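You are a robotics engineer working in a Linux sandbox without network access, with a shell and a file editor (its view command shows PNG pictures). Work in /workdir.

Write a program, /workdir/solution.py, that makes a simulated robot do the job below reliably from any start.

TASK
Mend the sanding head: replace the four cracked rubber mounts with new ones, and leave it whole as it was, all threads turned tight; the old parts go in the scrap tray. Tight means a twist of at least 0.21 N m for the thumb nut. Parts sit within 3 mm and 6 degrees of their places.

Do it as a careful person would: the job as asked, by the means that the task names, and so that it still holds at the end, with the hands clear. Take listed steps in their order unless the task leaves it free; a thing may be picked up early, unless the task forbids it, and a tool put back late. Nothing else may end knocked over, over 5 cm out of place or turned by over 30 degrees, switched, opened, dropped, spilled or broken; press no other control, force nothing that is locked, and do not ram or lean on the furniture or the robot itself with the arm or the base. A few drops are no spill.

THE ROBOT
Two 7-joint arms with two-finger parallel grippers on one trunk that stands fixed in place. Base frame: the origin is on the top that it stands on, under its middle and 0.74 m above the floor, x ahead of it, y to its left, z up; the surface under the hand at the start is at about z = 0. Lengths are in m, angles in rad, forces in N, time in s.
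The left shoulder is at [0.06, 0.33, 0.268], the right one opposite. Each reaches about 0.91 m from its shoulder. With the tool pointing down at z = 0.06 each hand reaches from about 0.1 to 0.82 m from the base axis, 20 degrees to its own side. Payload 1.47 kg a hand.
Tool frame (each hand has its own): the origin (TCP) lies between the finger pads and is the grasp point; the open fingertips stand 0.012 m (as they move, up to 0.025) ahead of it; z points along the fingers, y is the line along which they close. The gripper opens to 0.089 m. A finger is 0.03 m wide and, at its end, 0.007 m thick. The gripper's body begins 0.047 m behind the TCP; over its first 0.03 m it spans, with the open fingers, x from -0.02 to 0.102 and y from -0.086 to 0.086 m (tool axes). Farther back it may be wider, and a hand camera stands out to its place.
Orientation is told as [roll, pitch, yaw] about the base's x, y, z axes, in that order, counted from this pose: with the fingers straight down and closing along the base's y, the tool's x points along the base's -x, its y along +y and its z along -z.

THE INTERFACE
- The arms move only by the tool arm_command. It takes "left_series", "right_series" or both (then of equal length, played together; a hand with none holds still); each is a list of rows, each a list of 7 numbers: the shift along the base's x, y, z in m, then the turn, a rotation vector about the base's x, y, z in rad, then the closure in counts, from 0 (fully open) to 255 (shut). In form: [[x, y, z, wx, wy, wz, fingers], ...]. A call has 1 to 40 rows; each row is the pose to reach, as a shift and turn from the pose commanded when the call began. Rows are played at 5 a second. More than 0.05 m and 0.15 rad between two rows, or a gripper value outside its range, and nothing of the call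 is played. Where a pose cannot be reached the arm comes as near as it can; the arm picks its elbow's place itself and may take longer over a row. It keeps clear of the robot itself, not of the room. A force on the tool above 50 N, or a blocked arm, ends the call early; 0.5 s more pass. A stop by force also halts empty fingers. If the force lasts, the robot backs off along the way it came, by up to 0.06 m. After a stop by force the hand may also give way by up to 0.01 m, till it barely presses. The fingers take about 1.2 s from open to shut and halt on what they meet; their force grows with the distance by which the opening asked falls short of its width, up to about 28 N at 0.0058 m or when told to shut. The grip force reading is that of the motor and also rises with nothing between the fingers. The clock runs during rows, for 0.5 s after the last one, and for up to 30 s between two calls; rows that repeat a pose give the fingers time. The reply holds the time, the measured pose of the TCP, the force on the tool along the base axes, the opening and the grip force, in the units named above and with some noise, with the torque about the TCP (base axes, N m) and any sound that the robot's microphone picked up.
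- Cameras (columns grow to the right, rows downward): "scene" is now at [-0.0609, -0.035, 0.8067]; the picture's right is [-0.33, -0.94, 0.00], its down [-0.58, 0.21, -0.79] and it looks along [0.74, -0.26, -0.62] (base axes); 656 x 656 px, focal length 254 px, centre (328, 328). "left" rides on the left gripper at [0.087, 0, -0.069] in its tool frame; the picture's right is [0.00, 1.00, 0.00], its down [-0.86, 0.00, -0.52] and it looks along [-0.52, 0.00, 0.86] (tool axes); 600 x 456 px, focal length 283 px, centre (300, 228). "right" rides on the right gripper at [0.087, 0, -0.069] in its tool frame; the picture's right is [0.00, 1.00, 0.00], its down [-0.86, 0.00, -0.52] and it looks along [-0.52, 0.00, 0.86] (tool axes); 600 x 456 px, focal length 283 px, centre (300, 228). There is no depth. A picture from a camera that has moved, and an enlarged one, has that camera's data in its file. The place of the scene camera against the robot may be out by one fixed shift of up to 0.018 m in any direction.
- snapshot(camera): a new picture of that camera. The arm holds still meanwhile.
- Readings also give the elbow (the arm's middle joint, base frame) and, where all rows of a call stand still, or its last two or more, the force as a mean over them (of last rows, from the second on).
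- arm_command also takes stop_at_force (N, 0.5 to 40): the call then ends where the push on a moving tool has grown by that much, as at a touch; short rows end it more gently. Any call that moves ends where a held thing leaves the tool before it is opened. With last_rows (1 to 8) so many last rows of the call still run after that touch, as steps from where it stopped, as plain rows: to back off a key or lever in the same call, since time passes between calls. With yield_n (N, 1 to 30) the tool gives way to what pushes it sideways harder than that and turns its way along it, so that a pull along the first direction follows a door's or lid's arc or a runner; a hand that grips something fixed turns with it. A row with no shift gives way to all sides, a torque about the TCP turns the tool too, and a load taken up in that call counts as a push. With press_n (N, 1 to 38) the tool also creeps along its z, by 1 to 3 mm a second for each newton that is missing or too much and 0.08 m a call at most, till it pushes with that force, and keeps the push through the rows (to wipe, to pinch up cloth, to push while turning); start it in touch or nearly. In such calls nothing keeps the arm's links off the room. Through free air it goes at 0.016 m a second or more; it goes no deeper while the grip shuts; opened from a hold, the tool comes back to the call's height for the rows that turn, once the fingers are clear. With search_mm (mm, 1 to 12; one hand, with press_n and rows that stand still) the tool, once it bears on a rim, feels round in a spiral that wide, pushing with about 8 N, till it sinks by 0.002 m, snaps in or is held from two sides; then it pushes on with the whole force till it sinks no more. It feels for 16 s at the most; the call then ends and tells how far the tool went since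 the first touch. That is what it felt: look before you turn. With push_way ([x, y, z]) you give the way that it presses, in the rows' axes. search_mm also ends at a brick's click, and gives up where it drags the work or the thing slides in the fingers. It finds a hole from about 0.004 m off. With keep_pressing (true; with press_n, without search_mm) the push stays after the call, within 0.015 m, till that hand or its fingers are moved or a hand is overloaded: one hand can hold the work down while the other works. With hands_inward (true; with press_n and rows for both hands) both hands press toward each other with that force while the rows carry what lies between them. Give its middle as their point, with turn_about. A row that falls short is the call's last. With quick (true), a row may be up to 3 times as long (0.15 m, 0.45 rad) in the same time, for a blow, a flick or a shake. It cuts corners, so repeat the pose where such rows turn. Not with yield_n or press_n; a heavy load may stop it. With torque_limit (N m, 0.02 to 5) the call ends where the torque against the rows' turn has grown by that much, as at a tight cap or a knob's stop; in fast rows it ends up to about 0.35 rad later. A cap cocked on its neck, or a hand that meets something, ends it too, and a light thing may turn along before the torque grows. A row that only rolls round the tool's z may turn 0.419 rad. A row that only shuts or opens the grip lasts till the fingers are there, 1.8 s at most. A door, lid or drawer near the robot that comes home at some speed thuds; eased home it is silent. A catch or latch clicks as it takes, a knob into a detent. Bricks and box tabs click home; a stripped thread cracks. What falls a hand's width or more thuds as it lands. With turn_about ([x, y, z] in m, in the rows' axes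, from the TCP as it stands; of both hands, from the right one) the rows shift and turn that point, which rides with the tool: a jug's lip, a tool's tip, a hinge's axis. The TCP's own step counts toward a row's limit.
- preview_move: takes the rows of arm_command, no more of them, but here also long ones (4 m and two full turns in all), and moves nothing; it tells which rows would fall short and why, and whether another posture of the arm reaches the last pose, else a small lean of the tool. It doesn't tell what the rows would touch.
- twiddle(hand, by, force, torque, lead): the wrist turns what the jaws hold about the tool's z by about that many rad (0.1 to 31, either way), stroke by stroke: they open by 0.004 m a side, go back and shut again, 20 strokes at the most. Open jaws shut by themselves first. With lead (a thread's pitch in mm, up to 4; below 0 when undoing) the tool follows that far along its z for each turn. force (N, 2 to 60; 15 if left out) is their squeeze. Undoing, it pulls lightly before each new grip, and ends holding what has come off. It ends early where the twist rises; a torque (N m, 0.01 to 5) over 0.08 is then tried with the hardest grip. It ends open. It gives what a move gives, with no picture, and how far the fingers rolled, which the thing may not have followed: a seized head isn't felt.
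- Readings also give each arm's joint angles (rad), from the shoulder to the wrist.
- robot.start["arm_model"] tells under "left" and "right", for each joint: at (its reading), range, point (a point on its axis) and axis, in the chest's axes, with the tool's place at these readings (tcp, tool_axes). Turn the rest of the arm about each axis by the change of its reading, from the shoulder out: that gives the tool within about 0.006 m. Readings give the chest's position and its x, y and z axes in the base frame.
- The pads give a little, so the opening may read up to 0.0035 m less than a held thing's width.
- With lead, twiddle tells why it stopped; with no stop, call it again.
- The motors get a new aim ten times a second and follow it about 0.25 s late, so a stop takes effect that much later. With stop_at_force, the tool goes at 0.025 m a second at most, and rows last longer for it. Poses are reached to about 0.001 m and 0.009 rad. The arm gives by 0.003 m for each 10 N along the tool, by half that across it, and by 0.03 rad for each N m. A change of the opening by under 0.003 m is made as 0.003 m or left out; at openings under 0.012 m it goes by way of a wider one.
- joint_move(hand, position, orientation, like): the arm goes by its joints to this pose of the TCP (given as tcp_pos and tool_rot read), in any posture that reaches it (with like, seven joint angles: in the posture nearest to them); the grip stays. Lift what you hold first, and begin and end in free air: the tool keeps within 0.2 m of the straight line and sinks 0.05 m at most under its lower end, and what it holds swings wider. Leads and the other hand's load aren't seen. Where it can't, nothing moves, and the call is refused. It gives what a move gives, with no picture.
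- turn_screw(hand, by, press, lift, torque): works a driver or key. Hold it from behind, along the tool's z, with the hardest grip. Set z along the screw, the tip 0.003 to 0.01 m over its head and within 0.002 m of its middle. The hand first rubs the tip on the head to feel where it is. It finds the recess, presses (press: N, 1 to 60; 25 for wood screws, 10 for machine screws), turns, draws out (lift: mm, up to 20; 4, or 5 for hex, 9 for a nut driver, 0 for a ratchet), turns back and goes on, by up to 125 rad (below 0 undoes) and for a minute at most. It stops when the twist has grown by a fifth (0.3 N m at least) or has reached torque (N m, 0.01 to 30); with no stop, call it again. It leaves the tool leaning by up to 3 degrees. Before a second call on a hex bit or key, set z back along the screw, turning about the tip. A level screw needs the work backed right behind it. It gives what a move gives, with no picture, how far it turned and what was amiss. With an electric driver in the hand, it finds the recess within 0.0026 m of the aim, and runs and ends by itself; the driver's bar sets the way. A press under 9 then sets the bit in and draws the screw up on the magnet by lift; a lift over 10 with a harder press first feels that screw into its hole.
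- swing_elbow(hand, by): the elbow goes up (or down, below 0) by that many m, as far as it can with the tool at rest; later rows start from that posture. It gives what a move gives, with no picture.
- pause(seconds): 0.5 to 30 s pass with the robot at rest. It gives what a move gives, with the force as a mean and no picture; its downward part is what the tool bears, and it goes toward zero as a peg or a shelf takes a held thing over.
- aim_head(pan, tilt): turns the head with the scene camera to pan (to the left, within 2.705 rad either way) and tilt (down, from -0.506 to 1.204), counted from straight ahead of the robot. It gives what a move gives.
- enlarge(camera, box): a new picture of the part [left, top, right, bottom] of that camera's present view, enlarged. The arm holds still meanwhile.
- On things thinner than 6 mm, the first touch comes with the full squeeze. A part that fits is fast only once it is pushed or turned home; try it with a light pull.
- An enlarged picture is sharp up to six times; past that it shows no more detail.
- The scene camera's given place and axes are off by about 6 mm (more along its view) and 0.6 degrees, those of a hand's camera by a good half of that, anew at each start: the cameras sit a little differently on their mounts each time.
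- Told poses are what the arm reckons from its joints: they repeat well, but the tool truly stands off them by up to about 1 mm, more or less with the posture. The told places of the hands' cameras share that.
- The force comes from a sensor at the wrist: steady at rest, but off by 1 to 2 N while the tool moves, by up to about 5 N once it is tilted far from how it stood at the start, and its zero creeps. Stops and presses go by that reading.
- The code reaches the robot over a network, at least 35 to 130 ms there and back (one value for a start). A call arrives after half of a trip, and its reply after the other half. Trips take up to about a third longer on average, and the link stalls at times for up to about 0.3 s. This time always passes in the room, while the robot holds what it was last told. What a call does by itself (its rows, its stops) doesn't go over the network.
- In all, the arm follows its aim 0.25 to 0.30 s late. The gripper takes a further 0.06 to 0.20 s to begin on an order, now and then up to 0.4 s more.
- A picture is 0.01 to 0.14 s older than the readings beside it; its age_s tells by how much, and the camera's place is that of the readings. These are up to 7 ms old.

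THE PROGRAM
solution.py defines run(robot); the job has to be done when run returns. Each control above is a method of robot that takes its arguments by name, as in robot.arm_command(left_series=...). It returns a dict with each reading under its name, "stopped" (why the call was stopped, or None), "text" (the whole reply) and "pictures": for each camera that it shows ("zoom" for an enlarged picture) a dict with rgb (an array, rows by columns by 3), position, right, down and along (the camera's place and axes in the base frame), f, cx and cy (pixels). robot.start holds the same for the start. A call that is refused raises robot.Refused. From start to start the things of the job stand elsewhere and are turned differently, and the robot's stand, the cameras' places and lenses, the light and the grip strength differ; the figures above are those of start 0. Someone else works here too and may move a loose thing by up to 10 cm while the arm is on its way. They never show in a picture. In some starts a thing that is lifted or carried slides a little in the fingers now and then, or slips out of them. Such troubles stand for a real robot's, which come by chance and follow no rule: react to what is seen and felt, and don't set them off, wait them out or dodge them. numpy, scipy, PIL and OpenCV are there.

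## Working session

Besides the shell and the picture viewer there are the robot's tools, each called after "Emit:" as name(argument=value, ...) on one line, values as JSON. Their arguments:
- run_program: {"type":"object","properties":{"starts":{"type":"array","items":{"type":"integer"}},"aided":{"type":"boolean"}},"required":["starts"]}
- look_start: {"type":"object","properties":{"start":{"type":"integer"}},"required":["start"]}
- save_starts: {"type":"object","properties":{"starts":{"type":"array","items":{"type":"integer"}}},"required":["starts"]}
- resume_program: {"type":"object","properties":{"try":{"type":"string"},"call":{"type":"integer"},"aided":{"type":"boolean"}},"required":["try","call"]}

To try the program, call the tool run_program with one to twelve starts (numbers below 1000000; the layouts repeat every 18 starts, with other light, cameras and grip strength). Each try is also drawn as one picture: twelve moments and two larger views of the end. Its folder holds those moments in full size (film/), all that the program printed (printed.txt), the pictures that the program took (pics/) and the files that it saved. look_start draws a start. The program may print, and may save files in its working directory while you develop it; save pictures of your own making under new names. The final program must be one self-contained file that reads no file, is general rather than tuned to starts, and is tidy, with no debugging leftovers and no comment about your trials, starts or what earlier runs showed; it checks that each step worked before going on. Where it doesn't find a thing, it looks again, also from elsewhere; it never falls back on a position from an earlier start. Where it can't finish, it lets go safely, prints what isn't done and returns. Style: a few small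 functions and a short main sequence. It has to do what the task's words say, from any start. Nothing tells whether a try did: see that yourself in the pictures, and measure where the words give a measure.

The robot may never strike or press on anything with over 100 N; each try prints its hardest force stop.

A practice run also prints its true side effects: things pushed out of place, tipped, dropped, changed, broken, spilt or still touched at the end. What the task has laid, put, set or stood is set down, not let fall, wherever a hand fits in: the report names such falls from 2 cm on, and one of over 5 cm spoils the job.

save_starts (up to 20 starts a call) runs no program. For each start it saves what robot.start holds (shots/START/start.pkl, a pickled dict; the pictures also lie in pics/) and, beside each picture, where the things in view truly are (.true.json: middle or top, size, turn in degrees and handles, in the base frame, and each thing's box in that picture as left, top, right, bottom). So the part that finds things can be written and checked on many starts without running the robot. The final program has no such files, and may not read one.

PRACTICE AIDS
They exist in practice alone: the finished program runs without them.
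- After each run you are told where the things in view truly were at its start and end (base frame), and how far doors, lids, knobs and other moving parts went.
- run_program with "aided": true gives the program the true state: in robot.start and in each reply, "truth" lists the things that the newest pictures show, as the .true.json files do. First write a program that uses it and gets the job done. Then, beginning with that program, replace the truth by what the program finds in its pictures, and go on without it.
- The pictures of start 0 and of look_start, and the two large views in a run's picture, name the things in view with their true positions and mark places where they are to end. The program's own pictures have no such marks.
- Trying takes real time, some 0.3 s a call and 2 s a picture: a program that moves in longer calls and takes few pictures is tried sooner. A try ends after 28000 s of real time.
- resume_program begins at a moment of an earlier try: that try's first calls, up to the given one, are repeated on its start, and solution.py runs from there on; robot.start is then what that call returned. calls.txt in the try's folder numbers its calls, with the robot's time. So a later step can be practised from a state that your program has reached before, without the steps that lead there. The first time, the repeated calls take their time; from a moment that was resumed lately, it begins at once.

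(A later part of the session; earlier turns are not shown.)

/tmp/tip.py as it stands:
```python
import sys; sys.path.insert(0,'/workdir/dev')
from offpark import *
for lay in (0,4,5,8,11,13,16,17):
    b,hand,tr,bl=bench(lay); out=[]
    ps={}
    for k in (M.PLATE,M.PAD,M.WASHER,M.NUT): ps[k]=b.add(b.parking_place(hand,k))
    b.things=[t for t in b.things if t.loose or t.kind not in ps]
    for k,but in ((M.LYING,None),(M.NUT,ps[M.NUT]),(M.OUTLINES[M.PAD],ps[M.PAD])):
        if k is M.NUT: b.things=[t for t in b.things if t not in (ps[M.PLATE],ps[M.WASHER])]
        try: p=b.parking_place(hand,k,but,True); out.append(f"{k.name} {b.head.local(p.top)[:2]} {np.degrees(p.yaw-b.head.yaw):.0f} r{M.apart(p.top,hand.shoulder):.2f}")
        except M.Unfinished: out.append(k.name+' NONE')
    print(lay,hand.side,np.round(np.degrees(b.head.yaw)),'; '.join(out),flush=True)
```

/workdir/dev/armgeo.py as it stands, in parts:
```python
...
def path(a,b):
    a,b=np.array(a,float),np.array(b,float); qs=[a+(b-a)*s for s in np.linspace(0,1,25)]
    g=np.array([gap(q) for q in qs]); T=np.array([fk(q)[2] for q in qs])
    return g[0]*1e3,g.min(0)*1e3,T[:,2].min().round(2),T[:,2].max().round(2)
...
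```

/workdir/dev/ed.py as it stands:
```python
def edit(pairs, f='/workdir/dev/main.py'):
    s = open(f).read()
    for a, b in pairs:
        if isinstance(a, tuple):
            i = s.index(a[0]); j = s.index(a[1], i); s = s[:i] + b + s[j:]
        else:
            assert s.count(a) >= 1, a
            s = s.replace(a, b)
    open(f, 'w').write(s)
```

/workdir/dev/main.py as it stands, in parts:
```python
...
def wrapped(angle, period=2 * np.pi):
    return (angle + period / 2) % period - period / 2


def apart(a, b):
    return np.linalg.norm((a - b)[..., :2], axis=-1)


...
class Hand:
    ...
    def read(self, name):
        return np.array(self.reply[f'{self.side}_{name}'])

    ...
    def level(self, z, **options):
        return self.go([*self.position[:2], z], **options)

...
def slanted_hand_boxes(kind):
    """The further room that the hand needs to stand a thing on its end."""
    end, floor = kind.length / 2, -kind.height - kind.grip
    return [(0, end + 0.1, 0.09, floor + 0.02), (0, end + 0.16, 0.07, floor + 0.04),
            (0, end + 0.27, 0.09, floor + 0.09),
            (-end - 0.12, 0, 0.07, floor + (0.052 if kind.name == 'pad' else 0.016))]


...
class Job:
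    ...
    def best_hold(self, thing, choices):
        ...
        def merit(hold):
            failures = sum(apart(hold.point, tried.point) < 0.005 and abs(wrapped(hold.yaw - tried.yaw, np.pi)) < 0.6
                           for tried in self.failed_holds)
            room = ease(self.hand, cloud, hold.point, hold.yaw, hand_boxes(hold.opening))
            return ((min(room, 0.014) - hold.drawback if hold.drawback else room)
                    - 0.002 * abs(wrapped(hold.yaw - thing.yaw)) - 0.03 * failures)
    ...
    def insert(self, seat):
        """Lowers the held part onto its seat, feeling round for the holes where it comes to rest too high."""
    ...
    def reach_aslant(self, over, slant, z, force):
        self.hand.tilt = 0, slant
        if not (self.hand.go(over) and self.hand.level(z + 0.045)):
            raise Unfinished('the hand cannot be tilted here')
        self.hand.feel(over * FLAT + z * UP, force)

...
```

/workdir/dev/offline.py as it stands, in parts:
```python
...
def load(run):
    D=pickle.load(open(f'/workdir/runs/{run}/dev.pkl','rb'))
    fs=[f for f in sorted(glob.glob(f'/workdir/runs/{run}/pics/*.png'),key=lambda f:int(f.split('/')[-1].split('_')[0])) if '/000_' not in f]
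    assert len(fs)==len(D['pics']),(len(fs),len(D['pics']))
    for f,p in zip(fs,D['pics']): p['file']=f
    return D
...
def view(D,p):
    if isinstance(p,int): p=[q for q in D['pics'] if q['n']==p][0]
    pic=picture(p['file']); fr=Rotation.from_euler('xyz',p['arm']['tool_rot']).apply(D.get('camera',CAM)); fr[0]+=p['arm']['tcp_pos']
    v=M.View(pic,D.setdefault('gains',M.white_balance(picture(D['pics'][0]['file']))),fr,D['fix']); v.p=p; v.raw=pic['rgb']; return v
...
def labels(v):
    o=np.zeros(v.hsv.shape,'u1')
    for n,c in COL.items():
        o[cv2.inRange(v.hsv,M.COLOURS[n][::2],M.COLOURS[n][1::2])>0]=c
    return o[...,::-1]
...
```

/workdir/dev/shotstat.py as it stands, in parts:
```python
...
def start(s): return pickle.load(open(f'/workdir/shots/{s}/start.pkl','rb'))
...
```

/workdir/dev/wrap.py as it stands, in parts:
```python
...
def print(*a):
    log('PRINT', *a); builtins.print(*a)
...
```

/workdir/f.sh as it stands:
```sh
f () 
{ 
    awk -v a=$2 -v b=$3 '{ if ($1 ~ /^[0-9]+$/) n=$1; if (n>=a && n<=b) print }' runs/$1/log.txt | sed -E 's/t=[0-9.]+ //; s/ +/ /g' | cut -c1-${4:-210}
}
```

Emit:
run_program(starts=[3083,3100,3101,3102,3103,3104,3105,3106,3107,3109,3112,3113], aided=true)

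```text
start 3083: the program ran to its end; ended at 1141 s after 526 calls; force stops 1, the hardest at 50 N; side effects: none; picture: runs/059_start3083/film.png
truly, at the start (base frame, m): new rubber mount middle [0.351, -0.393, 0.028], turned -40.0 degrees; new rubber mount middle [0.38, -0.359, 0.028], turned -40.0 degrees; new rubber mount middle [0.409, -0.325, 0.028], turned -40.0 degrees; new rubber mount middle [0.438, -0.291, 0.028], turned -40.0 degrees; pad plate middle [0.506, -0.414, 0.109], turned -45.0 degrees; sanding pad middle [0.506, -0.414, 0.124], turned -45.0 degrees; cracked rubber mount middle [0.449, -0.383, 0.092], turned -45.0 degrees; cracked rubber mount middle [0.537, -0.47, 0.092], turned -45.0 degrees; scrap tray top [0.617, -0.55, 0.004], turned -52.0 degrees; leaflet middle [0.705, -0.258, 0.133], turned -47.0 degrees; spares block middle [0.379, -0.329, 0.008], turned -40.0 degrees; scrap tray middle [0.617, -0.55, 0.015], turned -52.0 degrees
truly, at the end (base frame, m): new rubber mount middle [0.537, -0.471, 0.092], turned -45.0 degrees; new rubber mount middle [0.563, -0.445, 0.092], turned 165.0 degrees; new rubber mount middle [0.449, -0.383, 0.092], turned 45.0 degrees; pad plate middle [0.506, -0.413, 0.109], turned -45.0 degrees; thick washer middle [0.506, -0.413, 0.117], turned -45.0 degrees; thumb nut middle [0.392, -0.504, 0.006], turned -180.0 degrees; sanding pad middle [0.29, -0.085, 0.017], turned 45.0 degrees; cracked rubber mount middle [0.607, -0.585, 0.022], turned -165.0 degrees; scrap tray top [0.618, -0.551, 0.004], turned -52.0 degrees; spares block middle [0.379, -0.329, 0.008], turned -40.0 degrees; scrap tray middle [0.618, -0.551, 0.015], turned -52.0 degrees; walnut panel middle [0.697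, -0.682, 0.047], turned -45.0 degrees; leaflet middle [0.705, -0.258, 0.133], turned -47.0 degrees; walnut panel middle [0.732, -0.647, 0.047], turned -45.0 degrees; cross bar middle [0.659, -0.734, 0.015], turned -45.0 degrees; walnut panel middle [0.767, -0.612, 0.047], turned -45.0 degrees
Stopped: the hand cannot be tilted here. Not done: put together, check and withdraw

start 3100: the program ran to its end; ended at 1400 s after 643 calls; force stops 0; side effects: none; picture: runs/059_start3100/film.png
truly, at the start (base frame, m): new rubber mount middle [0.274, -0.42, 0.028], turned -47.0 degrees; new rubber mount middle [0.307, -0.389, 0.028], turned -47.0 degrees; new rubber mount middle [0.339, -0.359, 0.028], turned -47.0 degrees; new rubber mount middle [0.372, -0.328, 0.028], turned -47.0 degrees; pad plate middle [0.506, -0.414, 0.109], turned -45.0 degrees; sanding pad middle [0.506, -0.414, 0.124], turned -45.0 degrees; cracked rubber mount middle [0.449, -0.383, 0.092], turned -45.0 degrees; cracked rubber mount middle [0.474, -0.357, 0.092], turned -45.0 degrees; cracked rubber mount middle [0.537, -0.47, 0.092], turned -45.0 degrees; scrap tray top [0.61, -0.56, 0.004], turned -40.0 degrees; leaflet middle [0.757, -0.207, 0.133], turned -49.0 degrees; spares block middle [0.309, -0.359, 0.008], turned -47.0 degrees
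truly, at the end (base frame, m): new rubber mount middle [0.537, -0.47, 0.092], turned -44.0 degrees; new rubber mount middle [0.449, -0.382, 0.092], turned 122.0 degrees; new rubber mount middle [0.562, -0.445, 0.092], turned -45.0 degrees; new rubber mount middle [0.474, -0.357, 0.092], turned -120.0 degrees; pad plate middle [0.506, -0.414, 0.109], turned -45.0 degrees; sanding pad middle [0.506, -0.414, 0.124], turned -45.0 degrees; cracked rubber mount middle [0.614, -0.525, 0.022], turned 45.0 degrees; cracked rubber mount middle [0.575, -0.57, 0.022], turned 45.0 degrees; cracked rubber mount middle [0.645, -0.55, 0.022], turned -45.0 degrees; cracked rubber mount middle [0.605, -0.595, 0.022], turned -45.0 degrees; scrap tray top [0.61, -0.56, 0.004], turned -40.0 degrees; scrap tray middle [0.61, -0.56, 0.015], turned -40.0 degrees; walnut panel middle [0.696, -0.682, 0.047], turned -45.0 degrees; walnut panel middle [0.732, -0.647, 0.047], turned -45.0 degrees; cross bar middle [0.659, -0.734, 0.015], turned -45.0 degrees; cross bar middle [0.622, -0.771, 0.015], turned -45.0 degrees

start 3101: the program ran to its end; ended at 890 s after 420 calls; force stops 0; side effects: none; picture: runs/059_start3101/film.png
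truly, at the start (base frame, m): new rubber mount middle [0.351, -0.393, 0.028], turned -40.0 degrees; new rubber mount middle [0.38, -0.359, 0.028], turned -40.0 degrees; new rubber mount middle [0.409, -0.325, 0.028], turned -40.0 degrees; new rubber mount middle [0.438, -0.291, 0.028], turned -40.0 degrees; pad plate middle [0.506, -0.414, 0.109], turned -45.0 degrees; sanding pad middle [0.506, -0.414, 0.124], turned -45.0 degrees; cracked rubber mount middle [0.449, -0.383, 0.092], turned -45.0 degrees; cracked rubber mount middle [0.474, -0.357, 0.092], turned -45.0 degrees; cracked rubber mount middle [0.537, -0.47, 0.092], turned -45.0 degrees; cracked rubber mount middle [0.562, -0.445, 0.092], turned -45.0 degrees; scrap tray top [0.617, -0.55, 0.004], turned -52.0 degrees; leaflet middle [0.705, -0.258, 0.133], turned -47.0 degrees; spares block middle [0.379, -0.329, 0.008], turned -40.0 degrees; scrap tray middle [0.617, -0.55, 0.015], turned -52.0 degrees
truly, at the end (base frame, m): new rubber mount middle [0.536, -0.471, 0.092], turned -43.0 degrees; new rubber mount middle [0.474, -0.357, 0.092], turned 165.0 degrees; new rubber mount middle [0.562, -0.445, 0.092], turned -134.0 degrees; new rubber mount middle [0.488, -0.323, 0.013], turned 75.0 degrees; pad plate middle [0.397, -0.531, 0.005], turned -45.0 degrees; thick washer middle [0.291, -0.447, 0.003], turned -45.0 degrees; thumb nut middle [0.472, -0.647, 0.006], turned 121.0 degrees; sanding pad middle [0.257, -0.118, 0.017], turned 45.0 degrees; cracked rubber mount middle [0.628, -0.515, 0.022], turned 45.0 degrees; cracked rubber mount middle [0.582, -0.553, 0.022], turned 75.0 degrees; cracked rubber mount middle [0.654, -0.547, 0.022], turned -165.0 degrees; cracked rubber mount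 middle [0.606, -0.584, 0.022], turned 135.0 degrees; scrap tray top [0.618, -0.551, 0.004], turned -52.0 degrees; spares block middle [0.379, -0.329, 0.008], turned -40.0 degrees; leaflet middle [0.705, -0.258, 0.133], turned -47.0 degrees; scrap tray middle [0.618, -0.551, 0.015], turned -52.0 degrees
Stopped: the new mount cannot be touched from above. Not done: fit new mounts, put together, check and withdraw

start 3102: the program ran to its end; ended at 447 s after 192 calls; force stops 0; side effects: none; picture: runs/059_start3102/film.png
truly, at the start (base frame, m): new rubber mount middle [0.495, 0.246, 0.028], turned 46.0 degrees; new rubber mount middle [0.463, 0.277, 0.028], turned 46.0 degrees; new rubber mount middle [0.43, 0.308, 0.028], turned 46.0 degrees; new rubber mount middle [0.398, 0.339, 0.028], turned 46.0 degrees; pad plate middle [0.484, 0.435, 0.109], turned 45.0 degrees; sanding pad middle [0.484, 0.435, 0.124], turned 45.0 degrees; scrap tray top [0.634, 0.426, 0.004], turned -22.0 degrees; spares block middle [0.433, 0.278, 0.008], turned 46.0 degrees
truly, at the end (base frame, m): new rubber mount middle [0.495, 0.246, 0.028], turned 46.0 degrees; new rubber mount middle [0.463, 0.277, 0.028], turned 46.0 degrees; new rubber mount middle [0.43, 0.308, 0.028], turned 46.0 degrees; new rubber mount middle [0.398, 0.339, 0.028], turned 46.0 degrees; pad plate middle [0.539, 0.377, 0.026], turned 69.0 degrees; thick washer middle [0.569, 0.293, 0.003], turned 18.0 degrees; thumb nut middle [0.281, 0.05, 0.006], turned 1.0 degrees; sanding pad middle [0.357, 0.144, 0.017], turned -45.0 degrees; cracked rubber mount middle [0.45, 0.359, 0.008], turned -138.0 degrees; cracked rubber mount middle [0.428, 0.404, 0.092], turned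 44.0 degrees; cracked rubber mount middle [0.541, 0.466, 0.092], turned 45.0 degrees; cracked rubber mount middle [0.515, 0.492, 0.092], turned 45.0 degrees; scrap tray top [0.634, 0.426, 0.004], turned -22.0 degrees; scrap tray middle [0.634, 0.426, 0.015], turned -22.0 degrees; spares block middle [0.433, 0.278, 0.008], turned 46.0 degrees; cross bar middle [0.841, 0.552, 0.015], turned 45.0 degrees
truly, parts that move: light switch rocker turns from -7 (shut) to 7 (open) degrees: 7 at the start, 7 to 7 on the way, 7 at the end
Stopped: the plate was not found. Not done: take apart, scrap old mounts, fit new mounts, put together, check and withdraw

start 3103: the program ran to its end; ended at 1488 s after 723 calls; force stops 0; side effects: none; picture: runs/059_start3103/film.png
truly, at the start (base frame, m): new rubber mount middle [0.492, 0.23, 0.028], turned 48.0 degrees; new rubber mount middle [0.458, 0.26, 0.028], turned 48.0 degrees; new rubber mount middle [0.425, 0.29, 0.028], turned 48.0 degrees; new rubber mount middle [0.391, 0.32, 0.028], turned 48.0 degrees; pad plate middle [0.484, 0.435, 0.109], turned 45.0 degrees; sanding pad middle [0.484, 0.435, 0.124], turned 45.0 degrees; cracked rubber mount middle [0.453, 0.378, 0.092], turned 45.0 degrees; cracked rubber mount middle [0.428, 0.404, 0.092], turned 45.0 degrees; cracked rubber mount middle [0.515, 0.492, 0.092], turned 45.0 degrees; scrap tray top [0.554, 0.579, 0.004], turned -98.0 degrees; spares block middle [0.428, 0.261, 0.008], turned 48.0 degrees; leaflet middle [0.273, 0.698, 0.133], turned 40.0 degrees
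truly, at the end (base frame, m): new rubber mount middle [0.541, 0.467, 0.092], turned -120.0 degrees; new rubber mount middle [0.454, 0.378, 0.092], turned 73.0 degrees; pad plate middle [0.485, 0.435, 0.109], turned 45.0 degrees; sanding pad middle [0.485, 0.435, 0.124], turned 45.0 degrees; cracked rubber mount middle [0.52, 0.564, 0.022], turned -15.0 degrees; cracked rubber mount middle [0.58, 0.554, 0.022], turned 30.0 degrees; cracked rubber mount middle [0.527, 0.602, 0.022], turned 15.0 degrees; cracked rubber mount middle [0.587, 0.594, 0.022], turned 0.0 degrees; scrap tray top [0.554, 0.579, 0.004], turned -98.0 degrees; walnut panel middle [0.753, 0.626, 0.047], turned 45.0 degrees; scrap tray middle [0.554, 0.579, 0.015], turned -98.0 degrees; walnut panel middle [0.718, 0.661, 0.047], turned 45.0 degrees; cross bar middle [0.805, 0.588, 0.015], turned 45.0 degrees; cross bar middle [0.841, 0.552, 0.015], turned 45.0 degrees; walnut panel middle [0.682, 0.697, 0.047], turned 45.0 degrees; panel rack middle [0.7, 0.679, 0.012], turned 45.0 degrees

start 3104: the program ran to its end; ended at 1238 s after 557 calls; force stops 0; side effects: none; picture: runs/059_start3104/film.png
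truly, at the start (base frame, m): new rubber mount middle [0.378, -0.437, 0.028], turned -36.0 degrees; new rubber mount middle [0.404, -0.401, 0.028], turned -36.0 degrees; new rubber mount middle [0.431, -0.364, 0.028], turned -36.0 degrees; new rubber mount middle [0.457, -0.328, 0.028], turned -36.0 degrees; pad plate middle [0.541, -0.449, 0.109], turned -45.0 degrees; sanding pad middle [0.541, -0.449, 0.124], turned -45.0 degrees; cracked rubber mount middle [0.484, -0.418, 0.092], turned -45.0 degrees; cracked rubber mount middle [0.572, -0.506, 0.092], turned -45.0 degrees; scrap tray top [0.46, -0.563, 0.004], turned -124.0 degrees; scrap tray middle [0.46, -0.563, 0.015], turned -124.0 degrees; spares block middle [0.401, -0.371, 0.008], turned -36.0 degrees; leaflet middle [0.699, -0.292, 0.133], turned -48.0 degrees
truly, at the end (base frame, m): new rubber mount middle [0.485, -0.418, 0.092], turned -45.0 degrees; new rubber mount middle [0.51, -0.393, 0.092], turned -135.0 degrees; new rubber mount middle [0.573, -0.506, 0.092], turned 60.0 degrees; pad plate middle [0.542, -0.449, 0.109], turned -45.0 degrees; sanding pad middle [0.542, -0.449, 0.124], turned -45.0 degrees; cracked rubber mount middle [0.425, -0.56, 0.012], turned 62.0 degrees; cracked rubber mount middle [0.472, -0.597, 0.022], turned -30.0 degrees; cracked rubber mount middle [0.445, -0.53, 0.022], turned -31.0 degrees; cracked rubber mount middle [0.495, -0.564, 0.022], turned -30.0 degrees; scrap tray top [0.46, -0.563, 0.004], turned -124.0 degrees; scrap tray middle [0.46, -0.563, 0.015], turned -124.0 degrees; walnut panel middle [0.732, -0.718, 0.047], turned -45.0 degrees; walnut panel middle [0.767, -0.682, 0.047], turned -45.0 degrees; cross bar middle [0.694, -0.769, 0.015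], turned -45.0 degrees; cross bar middle [0.658, -0.806, 0.015], turned -45.0 degrees; walnut panel middle [0.803, -0.647, 0.047], turned -45.0 degrees

start 3105: the program ran to its end; ended at 1560 s after 756 calls; force stops 0; side effects: none; picture: runs/059_start3105/film.png
truly, at the start (base frame, m): new rubber mount middle [0.494, 0.241, 0.028], turned 46.0 degrees; new rubber mount middle [0.462, 0.273, 0.028], turned 46.0 degrees; new rubber mount middle [0.429, 0.304, 0.028], turned 46.0 degrees; new rubber mount middle [0.397, 0.335, 0.028], turned 46.0 degrees; pad plate middle [0.484, 0.435, 0.109], turned 45.0 degrees; sanding pad middle [0.484, 0.435, 0.124], turned 45.0 degrees; cracked rubber mount middle [0.453, 0.378, 0.092], turned 45.0 degrees; cracked rubber mount middle [0.428, 0.404, 0.092], turned 45.0 degrees; scrap tray top [0.589, 0.58, 0.004], turned 54.0 degrees; leaflet middle [0.333, 0.609, 0.133], turned 42.0 degrees; leaflet middle [-0.006, 0.459, 0.811], turned 45.0 degrees
truly, at the end (base frame, m): new rubber mount middle [0.541, 0.466, 0.092], turned -120.0 degrees; new rubber mount middle [0.453, 0.379, 0.092], turned 135.0 degrees; pad plate middle [0.484, 0.435, 0.109], turned 45.0 degrees; sanding pad middle [0.484, 0.435, 0.124], turned 45.0 degrees; cracked rubber mount middle [0.553, 0.581, 0.022], turned -15.0 degrees; cracked rubber mount middle [0.601, 0.546, 0.022], turned 150.0 degrees; cracked rubber mount middle [0.576, 0.616, 0.022], turned 0.0 degrees; cracked rubber mount middle [0.624, 0.58, 0.022], turned 60.0 degrees; scrap tray top [0.589, 0.58, 0.004], turned 54.0 degrees; scrap tray middle [0.589, 0.58, 0.015], turned 54.0 degrees; walnut panel middle [0.753, 0.626, 0.047], turned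 45.0 degrees; walnut panel middle [0.718, 0.661, 0.047], turned 45.0 degrees; cross bar middle [0.805, 0.588, 0.015], turned 45.0 degrees; cross bar middle [0.841, 0.552, 0.015], turned 45.0 degrees; walnut panel middle [0.682, 0.697, 0.047], turned 45.0 degrees; panel rack middle [0.7, 0.679, 0.012], turned 45.0 degrees

start 3106: the program ran to its end; ended at 1582 s after 795 calls; force stops 0; side effects: none; picture: runs/059_start3106/film.png
truly, at the start (base frame, m): new rubber mount middle [0.513, 0.248, 0.028], turned 56.0 degrees; new rubber mount middle [0.475, 0.273, 0.028], turned 56.0 degrees; new rubber mount middle [0.438, 0.298, 0.028], turned 56.0 degrees; new rubber mount middle [0.4, 0.323, 0.028], turned 56.0 degrees; pad plate middle [0.484, 0.435, 0.109], turned 45.0 degrees; sanding pad middle [0.484, 0.435, 0.124], turned 45.0 degrees; cracked rubber mount middle [0.428, 0.404, 0.092], turned 45.0 degrees; cracked rubber mount middle [0.515, 0.492, 0.092], turned 45.0 degrees; scrap tray top [0.65, 0.52, 0.004], turned 39.0 degrees; leaflet middle [0.314, 0.652, 0.133], turned 45.0 degrees; spares block middle [0.445, 0.269, 0.008], turned 56.0 degrees; light switch rocker middle [0.294, 0.908, 0.453], turned to 7.0 degrees (shut -7.0, open 7.0)
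truly, at the end (base frame, m): new rubber mount middle [0.453, 0.379, 0.092], turned -126.0 degrees; new rubber mount middle [0.541, 0.466, 0.092], turned 135.0 degrees; pad plate middle [0.484, 0.435, 0.109], turned 45.0 degrees; sanding pad middle [0.484, 0.435, 0.124], turned 44.0 degrees; cracked rubber mount middle [0.615, 0.532, 0.022], turned 135.0 degrees; cracked rubber mount middle [0.653, 0.484, 0.022], turned 135.0 degrees; cracked rubber mount middle [0.646, 0.557, 0.022], turned -15.0 degrees; cracked rubber mount middle [0.683, 0.51, 0.022], turned -31.0 degrees; scrap tray top [0.65, 0.52, 0.004], turned 39.0 degrees; scrap tray middle [0.65, 0.52, 0.015], turned 39.0 degrees; walnut panel middle [0.753, 0.626, 0.047], turned 45.0 degrees; walnut panel middle [0.718, 0.661, 0.047], turned 45.0 degrees; cross bar middle [0.805, 0.588, 0.015], turned 45.0 degrees; cross bar middle [0.841, 0.552, 0.015], turned 45.0 degrees; walnut panel middle [0.682, 0.697, 0.047], turned 45.0 degrees; panel rack middle [0.7, 0.679, 0.012], turned 45.0 degrees
truly, parts that move: light switch rocker turns from -7 (shut) to 7 (open) degrees: 7 at the start, 7 to 7 on the way, 7 at the end

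start 3107: the program ran to its end; ended at 1596 s after 720 calls; force stops 0; side effects: none; picture: runs/059_start3107/film.png
truly, at the start (base frame, m): new rubber mount middle [0.353, -0.331, 0.028], turned -45.0 degrees; new rubber mount middle [0.385, -0.299, 0.028], turned -45.0 degrees; new rubber mount middle [0.416, -0.267, 0.028], turned -45.0 degrees; new rubber mount middle [0.448, -0.236, 0.028], turned -45.0 degrees; pad plate middle [0.506, -0.414, 0.109], turned -45.0 degrees; sanding pad middle [0.506, -0.414, 0.124], turned -45.0 degrees; scrap tray top [0.593, -0.554, 0.004], turned 147.0 degrees; leaflet middle [0.693, -0.246, 0.133], turned -46.0 degrees; spares block middle [0.386, -0.269, 0.008], turned -45.0 degrees
truly, at the end (base frame, m): new rubber mount middle [0.537, -0.47, 0.092], turned 145.0 degrees; new rubber mount middle [0.562, -0.444, 0.092], turned 135.0 degrees; new rubber mount middle [0.449, -0.383, 0.092], turned -60.0 degrees; pad plate middle [0.506, -0.414, 0.109], turned -45.0 degrees; sanding pad middle [0.506, -0.414, 0.124], turned -45.0 degrees; cracked rubber mount middle [0.592, -0.518, 0.022], turned 60.0 degrees; cracked rubber mount middle [0.56, -0.569, 0.022], turned 120.0 degrees; cracked rubber mount middle [0.626, -0.541, 0.022], turned 45.0 degrees; cracked rubber mount middle [0.593, -0.59, 0.022], turned -30.0 degrees; scrap tray top [0.593, -0.554, 0.004], turned 147.0 degrees; scrap tray middle [0.593, -0.554, 0.015], turned 147.0 degrees; walnut panel middle [0.696, -0.682, 0.047], turned -45.0 degrees; walnut panel middle [0.732, -0.647, 0.047], turned -45.0 degrees; cross bar middle [0.659, -0.734, 0.015], turned -45.0 degrees; cross bar middle [0.622, -0.771, 0.015],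 turned -45.0 degrees; leaflet middle [0.693, -0.246, 0.133], turned -46.0 degrees

start 3109: the program ran to its end; ended at 1563 s after 749 calls; force stops 0; side effects: mount old2 was dropped, not set down; picture: runs/059_start3109/film.png
truly, at the start (base frame, m): new rubber mount middle [0.331, -0.321, 0.028], turned -50.0 degrees; new rubber mount middle [0.366, -0.292, 0.028], turned -50.0 degrees; new rubber mount middle [0.4, -0.263, 0.028], turned -50.0 degrees; new rubber mount middle [0.434, -0.233, 0.028], turned -50.0 degrees; pad plate middle [0.47, -0.378, 0.109], turned -45.0 degrees; sanding pad middle [0.47, -0.378, 0.124], turned -45.0 degrees; cracked rubber mount middle [0.414, -0.347, 0.092], turned -45.0 degrees; cracked rubber mount middle [0.439, -0.322, 0.092], turned -45.0 degrees; cracked rubber mount middle [0.501, -0.435, 0.092], turned -45.0 degrees; cracked rubber mount middle [0.527, -0.409, 0.092], turned -45.0 degrees; scrap tray top [0.569, -0.496, 0.004], turned 114.0 degrees; leaflet middle [0.683, -0.211, 0.133], turned -56.0 degrees; spares block middle [0.37, -0.262, 0.008], turned -50.0 degrees; scrap tray middle [0.569, -0.496, 0.015], turned 114.0 degrees; walnut panel middle [0.661, -0.647, 0.047], turned -45.0 degrees
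truly, at the end (base frame, m): new rubber mount middle [0.501, -0.435, 0.092], turned 45.0 degrees; new rubber mount middle [0.439, -0.322, 0.092], turned -180.0 degrees; new rubber mount middle [0.527, -0.409, 0.092], turned -90.0 degrees; new rubber mount middle [0.414, -0.348, 0.092], turned 90.0 degrees; pad plate middle [0.471, -0.379, 0.109], turned -45.0 degrees; sanding pad middle [0.471, -0.379, 0.124], turned -45.0 degrees; cracked rubber mount middle [0.541, -0.522, 0.022], turned 90.0 degrees; cracked rubber mount middle [0.621, -0.499, 0.012], turned 63.0 degrees; cracked rubber mount middle [0.591, -0.519, 0.012], turned 70.0 degrees; cracked rubber mount middle [0.579, -0.461, 0.022], turned 31.0 degrees; scrap tray top [0.56, -0.492, 0.004], turned 115.0 degrees; scrap tray middle [0.56, -0.492, 0.015], turned 115.0 degrees; walnut panel middle [0.661, -0.647, 0.047], turned -45.0 degrees; walnut panel middle [0.696, -0.612, 0.047], turned -45.0 degrees; cross bar middle [0.624, -0.699, 0.015], turned -45.0 degrees; cross bar middle [0.587, -0.735, 0.015], turned -45.0 degrees

start 3112: the program ran to its end; ended at 1329 s after 576 calls; force stops 0; side effects: none; picture: runs/059_start3112/film.png
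truly, at the start (base frame, m): new rubber mount middle [0.359, -0.329, 0.028], turned -65.0 degrees; new rubber mount middle [0.4, -0.31, 0.028], turned -65.0 degrees; new rubber mount middle [0.441, -0.291, 0.028], turned -65.0 degrees; new rubber mount middle [0.481, -0.272, 0.028], turned -65.0 degrees; pad plate middle [0.506, -0.414, 0.109], turned -45.0 degrees; sanding pad middle [0.506, -0.414, 0.124], turned -45.0 degrees; cracked rubber mount middle [0.449, -0.383, 0.092], turned -45.0 degrees; cracked rubber mount middle [0.474, -0.357, 0.092], turned -45.0 degrees; cracked rubber mount middle [0.537, -0.47, 0.092], turned -45.0 degrees; scrap tray top [0.58, -0.565, 0.004], turned -63.0 degrees; leaflet middle [0.693, -0.237, 0.133], turned -39.0 degrees; spares block middle [0.412, -0.282, 0.008], turned -65.0 degrees; scrap tray middle [0.58, -0.565, 0.015], turned -63.0 degrees
truly, at the end (base frame, m): new rubber mount middle [0.536, -0.47, 0.092], turned 30.0 degrees; new rubber mount middle [0.474, -0.357, 0.092], turned 162.0 degrees; new rubber mount middle [0.562, -0.444, 0.092], turned -90.0 degrees; new rubber mount middle [0.449, -0.382, 0.092], turned 36.0 degrees; pad plate middle [0.506, -0.414, 0.109], turned -45.0 degrees; sanding pad middle [0.506, -0.414, 0.124], turned -45.0 degrees; cracked rubber mount middle [0.562, -0.596, 0.022], turned 30.0 degrees; cracked rubber mount middle [0.616, -0.568, 0.022], turned -165.0 degrees; cracked rubber mount middle [0.544, -0.561, 0.022], turned -29.0 degrees; cracked rubber mount middle [0.598, -0.533, 0.022], turned 21.0 degrees; scrap tray top [0.58, -0.565, 0.004], turned -63.0 degrees; scrap tray middle [0.58, -0.565, 0.015], turned -63.0 degrees; walnut panel middle [0.696, -0.682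, 0.047], turned -45.0 degrees; walnut panel middle [0.732, -0.647, 0.047], turned -45.0 degrees; cross bar middle [0.659, -0.734, 0.015], turned -45.0 degrees; cross bar middle [0.622, -0.771, 0.015], turned -45.0 degrees

start 3113: the program ran to its end; ended at 867 s after 391 calls; force stops 0; side effects: mount old0 was dropped, not set down; picture: runs/059_start3113/film.png
truly, at the start (base frame, m): new rubber mount middle [0.342, -0.409, 0.028], turned -29.0 degrees; new rubber mount middle [0.364, -0.369, 0.028], turned -29.0 degrees; new rubber mount middle [0.386, -0.33, 0.028], turned -29.0 degrees; new rubber mount middle [0.407, -0.291, 0.028], turned -29.0 degrees; pad plate middle [0.506, -0.414, 0.109], turned -45.0 degrees; sanding pad middle [0.506, -0.414, 0.124], turned -45.0 degrees; cracked rubber mount middle [0.449, -0.383, 0.092], turned -45.0 degrees; cracked rubber mount middle [0.474, -0.357, 0.092], turned -45.0 degrees; cracked rubber mount middle [0.537, -0.47, 0.092], turned -45.0 degrees; cracked rubber mount middle [0.562, -0.445, 0.092], turned -45.0 degrees; scrap tray top [0.571, -0.571, 0.004], turned 29.0 degrees; spares block middle [0.357, -0.34, 0.008], turned -29.0 degrees; scrap tray middle [0.571, -0.571, 0.015], turned 29.0 degrees; leaflet middle [0.733, -0.256, 0.133], turned -34.0 degrees
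truly, at the end (base frame, m): new rubber mount middle [0.342, -0.408, 0.028], turned -29.0 degrees; new rubber mount middle [0.364, -0.369, 0.028], turned -29.0 degrees; new rubber mount middle [0.386, -0.33, 0.028], turned -28.0 degrees; new rubber mount middle [0.408, -0.291, 0.028], turned -29.0 degrees; pad plate middle [0.406, -0.541, 0.005], turned -45.0 degrees; thick washer middle [0.407, -0.456, 0.003], turned -135.0 degrees; thumb nut middle [0.501, -0.657, 0.006], turned -149.0 degrees; sanding pad middle [0.249, -0.126, 0.017], turned 45.0 degrees; cracked rubber mount middle [0.386, -0.304, 0.024], turned 39.0 degrees; cracked rubber mount middle [0.568, -0.607, 0.022], turned -60.0 degrees; cracked rubber mount middle [0.603, -0.587, 0.022], turned -60.0 degrees; scrap tray top [0.572, -0.571, 0.004], turned 29.0 degrees; spares block middle [0.358, -0.34, 0.008], turned -29.0 degrees; leaflet middle [0.733, -0.256, 0.133], turned -34.0 degrees; scrap tray middle [0.572, -0.571, 0.015], turned 29.0 degrees
Stopped: the old mount is not in the fingers. Not done: scrap old mounts, fit new mounts, put together, check and withdraw
```

```bash
cd /workdir; python3 ev.py 059_start3083 200 | grep -v "FOUND\|SEARCH\| NOSPOT\|[0-9] spot " | cut -c1-260; python3 ev.py 059_start3101,059_start3102,059_start3109,059_start3113 200 | grep -v "FOUND\|SEARCH\|NOSPOT\|[0-9] spot " | cut -c1-120; grep -c leant runs/05[89]*/log.txt | grep -v ":0"
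```

```text
== 059_start3083 END calls 526 real 1411 t=1141.1 searches 1 homes 6 err mean 0.9
    77 DROP nut row 5 of 15
    78 [set_down nut] w=0.036 heard: thud
    78 RAISE Lost the nut is not in the fingers in set_down
    110 SLID nut [0. 0.] err [ 0.  -0.1] yaw -0.0 tilt 180 r 0.38
    130 DELIVERED nut
    188 DROP old mount row 9 of 11
    189 [pick old mount] w=0.0238 heard: thud
    189 RAISE Lost the old mount is not in the fingers in spot
    230 GRAB old mount [ 0.5138 -0.5562  0.0149]
    230 HOLD old mount opening 0.030 shift 0.000 drawback 0.000 yaw 37
    239 grabbed 0.0151
    246 release old mount dz -12.8
    255 DELIVERED old mount
    408 DROP plate row 2 of 5
    409 RAISE Lost the plate is not in the fingers in pick
    425 SLID plate [0. 0.] err [-20.2  57.3] yaw -0.8 tilt 0 r 0.45
    459 DELIVERED plate
    497 TIP nut [0.2587 0.0316 0.012 ]
    516 [set_down nut] w=0.0274 stopped in row 5 (right hand): the force on the tool passed its limit at 50 N (the readings are from after the
    516 RAISE Unfinished the hand cannot be tilted here in tip_over
    516 PRINT Stopped: the hand cannot be tilted here. Not done: put together, check and withdraw
== 059_start3101 END calls 420 real 1074 t=889.9 searches 3 homes 3 err mean 1.9
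    108 DROP plate row 0 of 5
    109 RAISE Lost the plate is not in the fingers in set_down
    146 DELIVERED plate
    320 DROP new mount row 0 of 4
    321 RAISE Lost the new mount is not in the fingers in pick
    418 RAISE Lost the new mount cannot be touched from above in transfer
    418 PRINT Stopped: the new mount cannot be touched from above. Not done: fit new mounts, put together, check and wit
== 059_start3102 END calls 192 real 560 t=446.6 searches 0 homes 0 err mean 1.4
    134 DROP plate row 0 of 6
    135 RAISE Lost the plate is not in the fingers in set_down
    190 RAISE Unfinished the plate was not found in search
    190 PRINT Stopped: the plate was not found. Not done: take apart, scrap old mounts, fit new mounts, put together, ch
== 059_start3109 END calls 749 real 1813 t=1562.5 searches 1 homes 8 err mean 1.3
    104 DROP plate row 1 of 5
    105 RAISE Lost the plate is not in the fingers in pick
    142 DELIVERED plate
    191 DROP old mount row 1 of 9
    192 RAISE Lost the old mount is not in the fingers in spot
    236 GRAB old mount [ 0.6309 -0.5042  0.0215]
    236 HOLD old mount opening 0.052 shift 0.000 drawback 0.012 yaw 62
    244 RAISE Lost the old mount is not in the fingers in grab
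    286 GRAB old mount [ 0.6218 -0.4994  0.0189]
    286 HOLD old mount opening 0.030 shift 0.007 drawback 0.004 yaw 153
    294 RAISE Lost the old mount is not in the fingers in grab
    335 GRAB old mount [ 0.6218 -0.4999  0.0296]
    335 HOLD old mount opening 0.052 shift 0.000 drawback 0.012 yaw 63
    343 RAISE Lost the old mount is not in the fingers in grab
    384 GRAB old mount [ 0.622  -0.499   0.0184]
    384 HOLD old mount opening 0.030 shift 0.014 drawback 0.008 yaw 153
    392 RAISE Lost the old mount is not in the fingers in grab
    433 GRAB old mount [ 0.6218 -0.4996  0.0299]
    433 HOLD old mount opening 0.052 shift 0.008 drawback 0.020 yaw 64
    441 RAISE Lost the old mount is not in the fingers in grab
    631 DROP nut row 2 of 3
    632 RAISE Lost the nut is not in the fingers in pick
    649 SLID nut [0. 0.] err [-0.3  1.2] yaw -0.0 tilt 0 r 0.52
    714 DELIVERED nut
== 059_start3113 END calls 391 real 1073 t=867.2 searches 0 homes 0 err mean 1.9
    40 DROP pad row 3 of 4
    41 RAISE Lost the pad is not in the fingers in pick
    56 DELIVERED pad
    188 DROP old mount row 0 of 21
    189 [pick old mount] w=0.0237 heard: thud
    189 RAISE Lost the old mount is not in the fingers in spot
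    230 GRAB old mount [ 0.3861 -0.304   0.0307]
    230 HOLD old mount opening 0.030 shift 0.014 drawback 0.008 yaw 127
    239 RAISE Lost the old mount is not in the fingers in grab
    262 GRAB old mount [ 0.3857 -0.3044  0.0307]
    262 HOLD old mount opening 0.030 shift 0.007 drawback 0.004 yaw 128
    270 RAISE Lost the old mount is not in the fingers in grab
    293 GRAB old mount [ 0.3862 -0.3042  0.0307]
    293 HOLD old mount opening 0.030 shift 0.000 drawback 0.000 yaw 128
    301 RAISE Lost the old mount is not in the fingers in grab
    342 GRAB old mount [ 0.3862 -0.304   0.0309]
    342 HOLD old mount opening 0.030 shift -0.007 drawback 0.004 yaw 128
    350 RAISE Lost the old mount is not in the fingers in grab
    373 GRAB old mount [ 0.3864 -0.3044  0.0306]
    373 HOLD old mount opening 0.030 shift -0.014 drawback 0.008 yaw 128
    381 RAISE Lost the old mount is not in the fingers in grab
    389 PRINT Stopped: the old mount is not in the fingers. Not done: scrap old mounts, fit new mounts, put together, ch
```

```bash
cd /workdir && source f.sh; f 059_start3083 497 517 200 | grep -v "^ T\|pause\|enlarge"; grep -m1 "^head" runs/059_start3083/log.txt; grep "^  516 " runs/059_start3083/log.txt | cut -c150-600;  python3 - <<'P'
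import pickle,glob
import numpy as np
S=pickle.load(open('/workdir/shots/5/start.pkl','rb')); print(S['left_tcp_pos'],S['left_elbow'])
P
f 059_start3102 135 190 110 | grep -i "spot\|SEARCH\|T pad p"
```

```text
 497 arm_com p=[ 0.5057 -0.4133 0.1906] r=[ 0.005 -0.004 2.36 ] F=[-0.1 -0.5 -0.1] w=0.0274 q=[ 0.29 -0.01 -0.48 2.16 -0.01 1. 0.6 ] 
TIP nut [0.2587 0.0316 0.012 ]
park nut [ 0.05 -0.19] -81 r 0.43
set_down nut
 498 arm_com p=[ 0.4063 -0.5842 0.1899] r=[ 0.002 0.002 -2.207] F=[-0.1 -0.4 -0.5] w=0.0274 q=[ 0.15 -0.13 -0.76 2.26 -0.1 0.98 -1.49] 
 499 arm_com p=[ 0.4064 -0.5837 0.0664] r=[ 0.004 0.002 -2.209] F=[-0.1 -0.6 -0.4] w=0.0274 q=[ 0.11 0.2 -0.73 2.39 0.23 0.62 -1.73] 
 500 arm_com p=[ 0.4064 -0.5834 0.0262] r=[ 0.002 0.002 -2.201] F=[-0.4 -0.5 0.4] w=0.0274 q=[ 0.07 0.33 -0.67 2.39 0.41 0.53 -1.87] {'stop_at_force': 4} ["stopped in row 15 (right hand): the force on
 501 arm_com p=[ 0.4063 -0.5834 0.0262] r=[ 0. 0.002 -2.203] F=[-0.5 -0.4 0.4] w=0.0274 q=[ 0.07 0.33 -0.67 2.39 0.41 0.53 -1.87] {'stop_at_force': 4} ["stopped in row 2 (right hand): the force on the
release nut dz -0.3
 502 arm_com p=[ 0.4063 -0.5834 0.0262] r=[ 0.002 0.002 -2.203] F=[-0.1 -0.5 0.1] w=0.0425 q=[ 0.07 0.33 -0.67 2.39 0.41 0.53 -1.87] 
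 503 arm_com p=[ 0.4066 -0.5832 0.0559] r=[ 0.002 -0.007 -2.202] F=[ 0. -0.5 -0.1] w=0.0425 q=[ 0.13 0.23 -0.74 2.39 0.27 0.59 -1.77] 
 504 arm_com p=[ 0.4056 -0.5833 0.1903] r=[ 0.003 -0.009 -2.202] F=[ 0.2 -0.4 0.3] w=0.0425 q=[ 0.19 -0.13 -0.8 2.26 -0.13 0.98 -1.47] 
 505 arm_com p=[ 0.3662 -0.6394 0.1899] r=[ 0. 0.004 -2.203] F=[ 0.1 -0.5 0. ] w=0.0425 q=[ 0.12 -0.11 -0.89 2.23 -0.1 0.98 -1.65] 
spot nut score 0.80 share 1.00 err [-0. 0.4] yaw 0.0 tilt 180 moved 0.7
 508 arm_com p=[ 0.3986 -0.5941 0.2304] r=[ 0.002 0. -2.203] F=[ 0. -0.6 0.3] w=0.0425 q=[ 0.16 -0.19 -0.78 2.18 -0.15 1.1 -1.48] 
 509 arm_com p=[ 0.3985 -0.5942 0.2301] r=[ 0. 0. -2.203] F=[-0.1 -0.4 0.1] w=0.0425 q=[ 0.16 -0.19 -0.78 2.18 -0.15 1.1 -1.48] 
 510 arm_com p=[ 0.3988 -0.5944 0.2295] r=[ 0. 1.049 -2.201] F=[ 0.7 -1. 0.2] w=0.0425 q=[-0.15 0.38 -1.09 2. 1.07 1.83 -2.5 ] 
 511 arm_com p=[ 0.3983 -0.5943 0.0706] r=[-0.004 1.053 -2.203] F=[ 0.7 -1.3 0.4] w=0.0425 q=[-0.32 0.75 -0.89 2.02 1.26 1.77 -2.8 ] 
 512 arm_com p=[ 0.3986 -0.5943 0.0256] r=[-0.004 1.051 -2.205] F=[ 0.9 -1. 0.4] w=0.0425 q=[-0.38 0.85 -0.82 2. 1.31 1.74 -2.86] {'stop_at_force': 6} 
 513 arm_com p=[ 0.3987 -0.5944 0.0259] r=[ 0. 1.051 -2.201] F=[ 1.4 -1.5 1.7] w=0.0274 q=[-0.38 0.85 -0.82 2. 1.31 1.74 -2.86] 
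 514 arm_com p=[ 0.3983 -0.5943 0.2304] r=[-0.003 1.049 -2.203] F=[ 0.9 -1. -0.3] w=0.0274 q=[-0.16 0.37 -1.08 2. 1.06 1.83 -2.5 ] 
 515 arm_com p=[ 0.4168 -0.5679 0.23 ] r=[ 0.004 -0.52 -2.206] F=[-0.2 -0.1 -0.3] w=0.0274 q=[ 0.29 -0.04 -0.61 2.12 -0.55 1.28 -1.04] 
 516 arm_com p=[ 0.4152 -0.5678 0.0598] r=[-0.01 -0.527 -2.203] F=[ 0. -0.5 -0.3] w=0.0274 q=[ 0.2 0.31 -0.59 2.29 -0.47 0.8 -0.95] ['stopped in row 5 (right hand): the force on the tool passed its li
RAISE Unfinished the hand cannot be tilted here in tip_over
PRINT Stopped: the hand cannot be tilted here. Not done: put together, check and withdraw
park nut [ 0.005 -0.145] 180 r 0.40
 517 arm_com p=[ 0.417 -0.5682 0.1914] r=[ 0.005 -0.515 -2.206] F=[-0.1 -0.2 -0.1] w=0.0266 q=[ 0.24 0.01 -0.59 2.18 -0.54 1.16 -1.02] 
head [ 0.5058 -0.4138  0.141 ] -45.04 err [-0.2  0.2] yaw -0.0 tilt 0 share 0.95 fix [-0.0018  0.0014  0.0036 -0.0071 -0.0027  0.0005] guess off 0.002
  ['stopped in row 5 (right hand): the force on the tool passed its limit at 50 N (the readings are from after the stop); the commanded pose is now the measured one']
[0.3916, -0.0093, 0.3635] [0.2231, 0.368, 0.5141]
 T pad plate [0.539, 0.377, 0.026] y69.0 t30; cracked r [0.449, 0.358, 0.008] y-139.0 t90
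SEARCH plate
NOSPOT plate score 0.36 share 0.15 err [-39.3 -4. ] yaw -4.3 tilt 30 moved 0.0
NOSPOT plate score 0.32 share 0.04 err [ 6.7 -0.9] yaw 0.7 tilt 30 moved 0.0
NOSPOT plate score 0.35 share 0.12 err [-433.8 248.4] yaw 35.7 tilt 30 moved 0.0
NOSPOT plate score 0.37 share 0.12 err [-39.3 -4. ] yaw -4.3 tilt 30 moved 0.0
NOSPOT plate score 0.39 share 0.01 err [ 136. -125.4] yaw -22.2 tilt 30 moved 39.3
RAISE Unfinished the plate was not found in search
```

```bash
cd /workdir && python3 - <<'P'
import sys; sys.path.insert(0,'/workdir/dev')
from offline import *
ims=[]
for run,ns in (('059_start3102',(143,150)),('059_start3113',(230,)),('059_start3109',(286,)),('059_start3101',(345,))):
    D=load(run)
    for n in ns:
        p=min(D['pics'],key=lambda p:abs(p['n']-n)); ims.append(cv2.resize(cv2.imread(p['file']),(420,320)))
        if n==143: ims.append(cv2.resize(labels(view(D,p)),(420,320)))
cv2.imwrite('/tmp/m.png',np.vstack([np.hstack(ims[:3]),np.hstack(ims[3:6])]))
P
```

```text
(no output)
```

View /tmp/m.png

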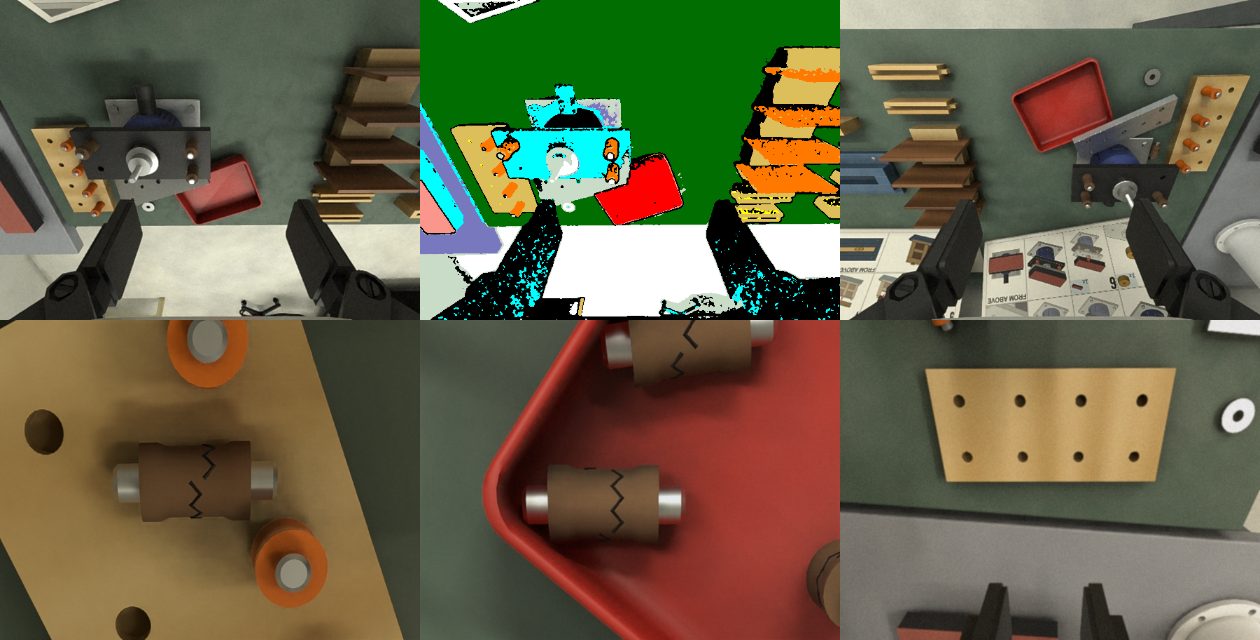

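```bash
cd /workdir && cp dev/main.py dev/main_v15.py && python3 - <<'P'
s=open('dev/main.py').read()
def rep(a,b,n=1):
    global s
    assert s.count(a)==n,(a,s.count(a))
    s=s.replace(a,b)
rep('''            failures = sum(apart(hold.point, tried.point) < 0.005 and abs(wrapped(hold.yaw - tried.yaw, np.pi)) < 0.6
                           for tried in self.failed_holds)
''','''            failures = sum(max(0, 1 - apart(hold.point, tried.point) / 0.03) for tried in self.failed_holds
                           if abs(wrapped(hold.yaw - tried.yaw, np.pi)) < 0.6)
''')
rep("(-end - 0.12, 0, 0.07, floor + (0.052 if kind.name == 'pad' else 0.016))]","(-end - 0.12, 0, 0.07, floor + 0.052) if kind.name == 'pad' else (-end - 0.155, 0, 0.07, floor + 0.016)]")
rep("self.hand.level(z + 0.045)):","self.hand.level(z + 0.045, step=0.01, stop_at_force=15)):")
open('dev/main.py','w').write(s)
P
awk 'length>120' dev/main.py; python3 /tmp/tip.py
```

```text
0 right -45.0 lying mount [-0.39  0.05] -25 r0.31; nut [-0.43  0.05] -17 r0.31; pad [ 0.15 -0.11] -102 r0.55
4 right -45.0 lying mount [-0.51  0.11] 227 r0.39; nut [-0.51  0.11] 227 r0.39; pad [-0.35  0.05] 203 r0.31
5 right -45.0 lying mount [-0.06 -0.2 ] 126 r0.32; nut [ 0.11 -0.19] 71 r0.49; pad [-0.34  0.01] 199 r0.26
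8 right -45.0 lying mount [-0.54  0.08] -9 r0.35; nut [-0.48  0.05] -18 r0.31; pad [-0.36  0.01] 192 r0.27
11 right -45.0 lying mount [-0.4  -0.01] -21 r0.25; nut [-0.4  -0.01] -21 r0.25; pad [-0.07 -0.13] -41 r0.33
13 right -45.0 lying mount [-0.35  0.02] -21 r0.27; nut [-0.35  0.02] -21 r0.27; pad NONE
16 right -45.0 lying mount [-0.13 -0.19] 132 r0.25; nut [-0.06 -0.19] 129 r0.33; pad [-0.34 -0.01] 199 r0.25
17 right -45.0 lying mount [-0.54  0.12] -4 r0.41; nut [-0.55  0.14] 231 r0.43; pad [-0.36  0.05] 203 r0.31
```

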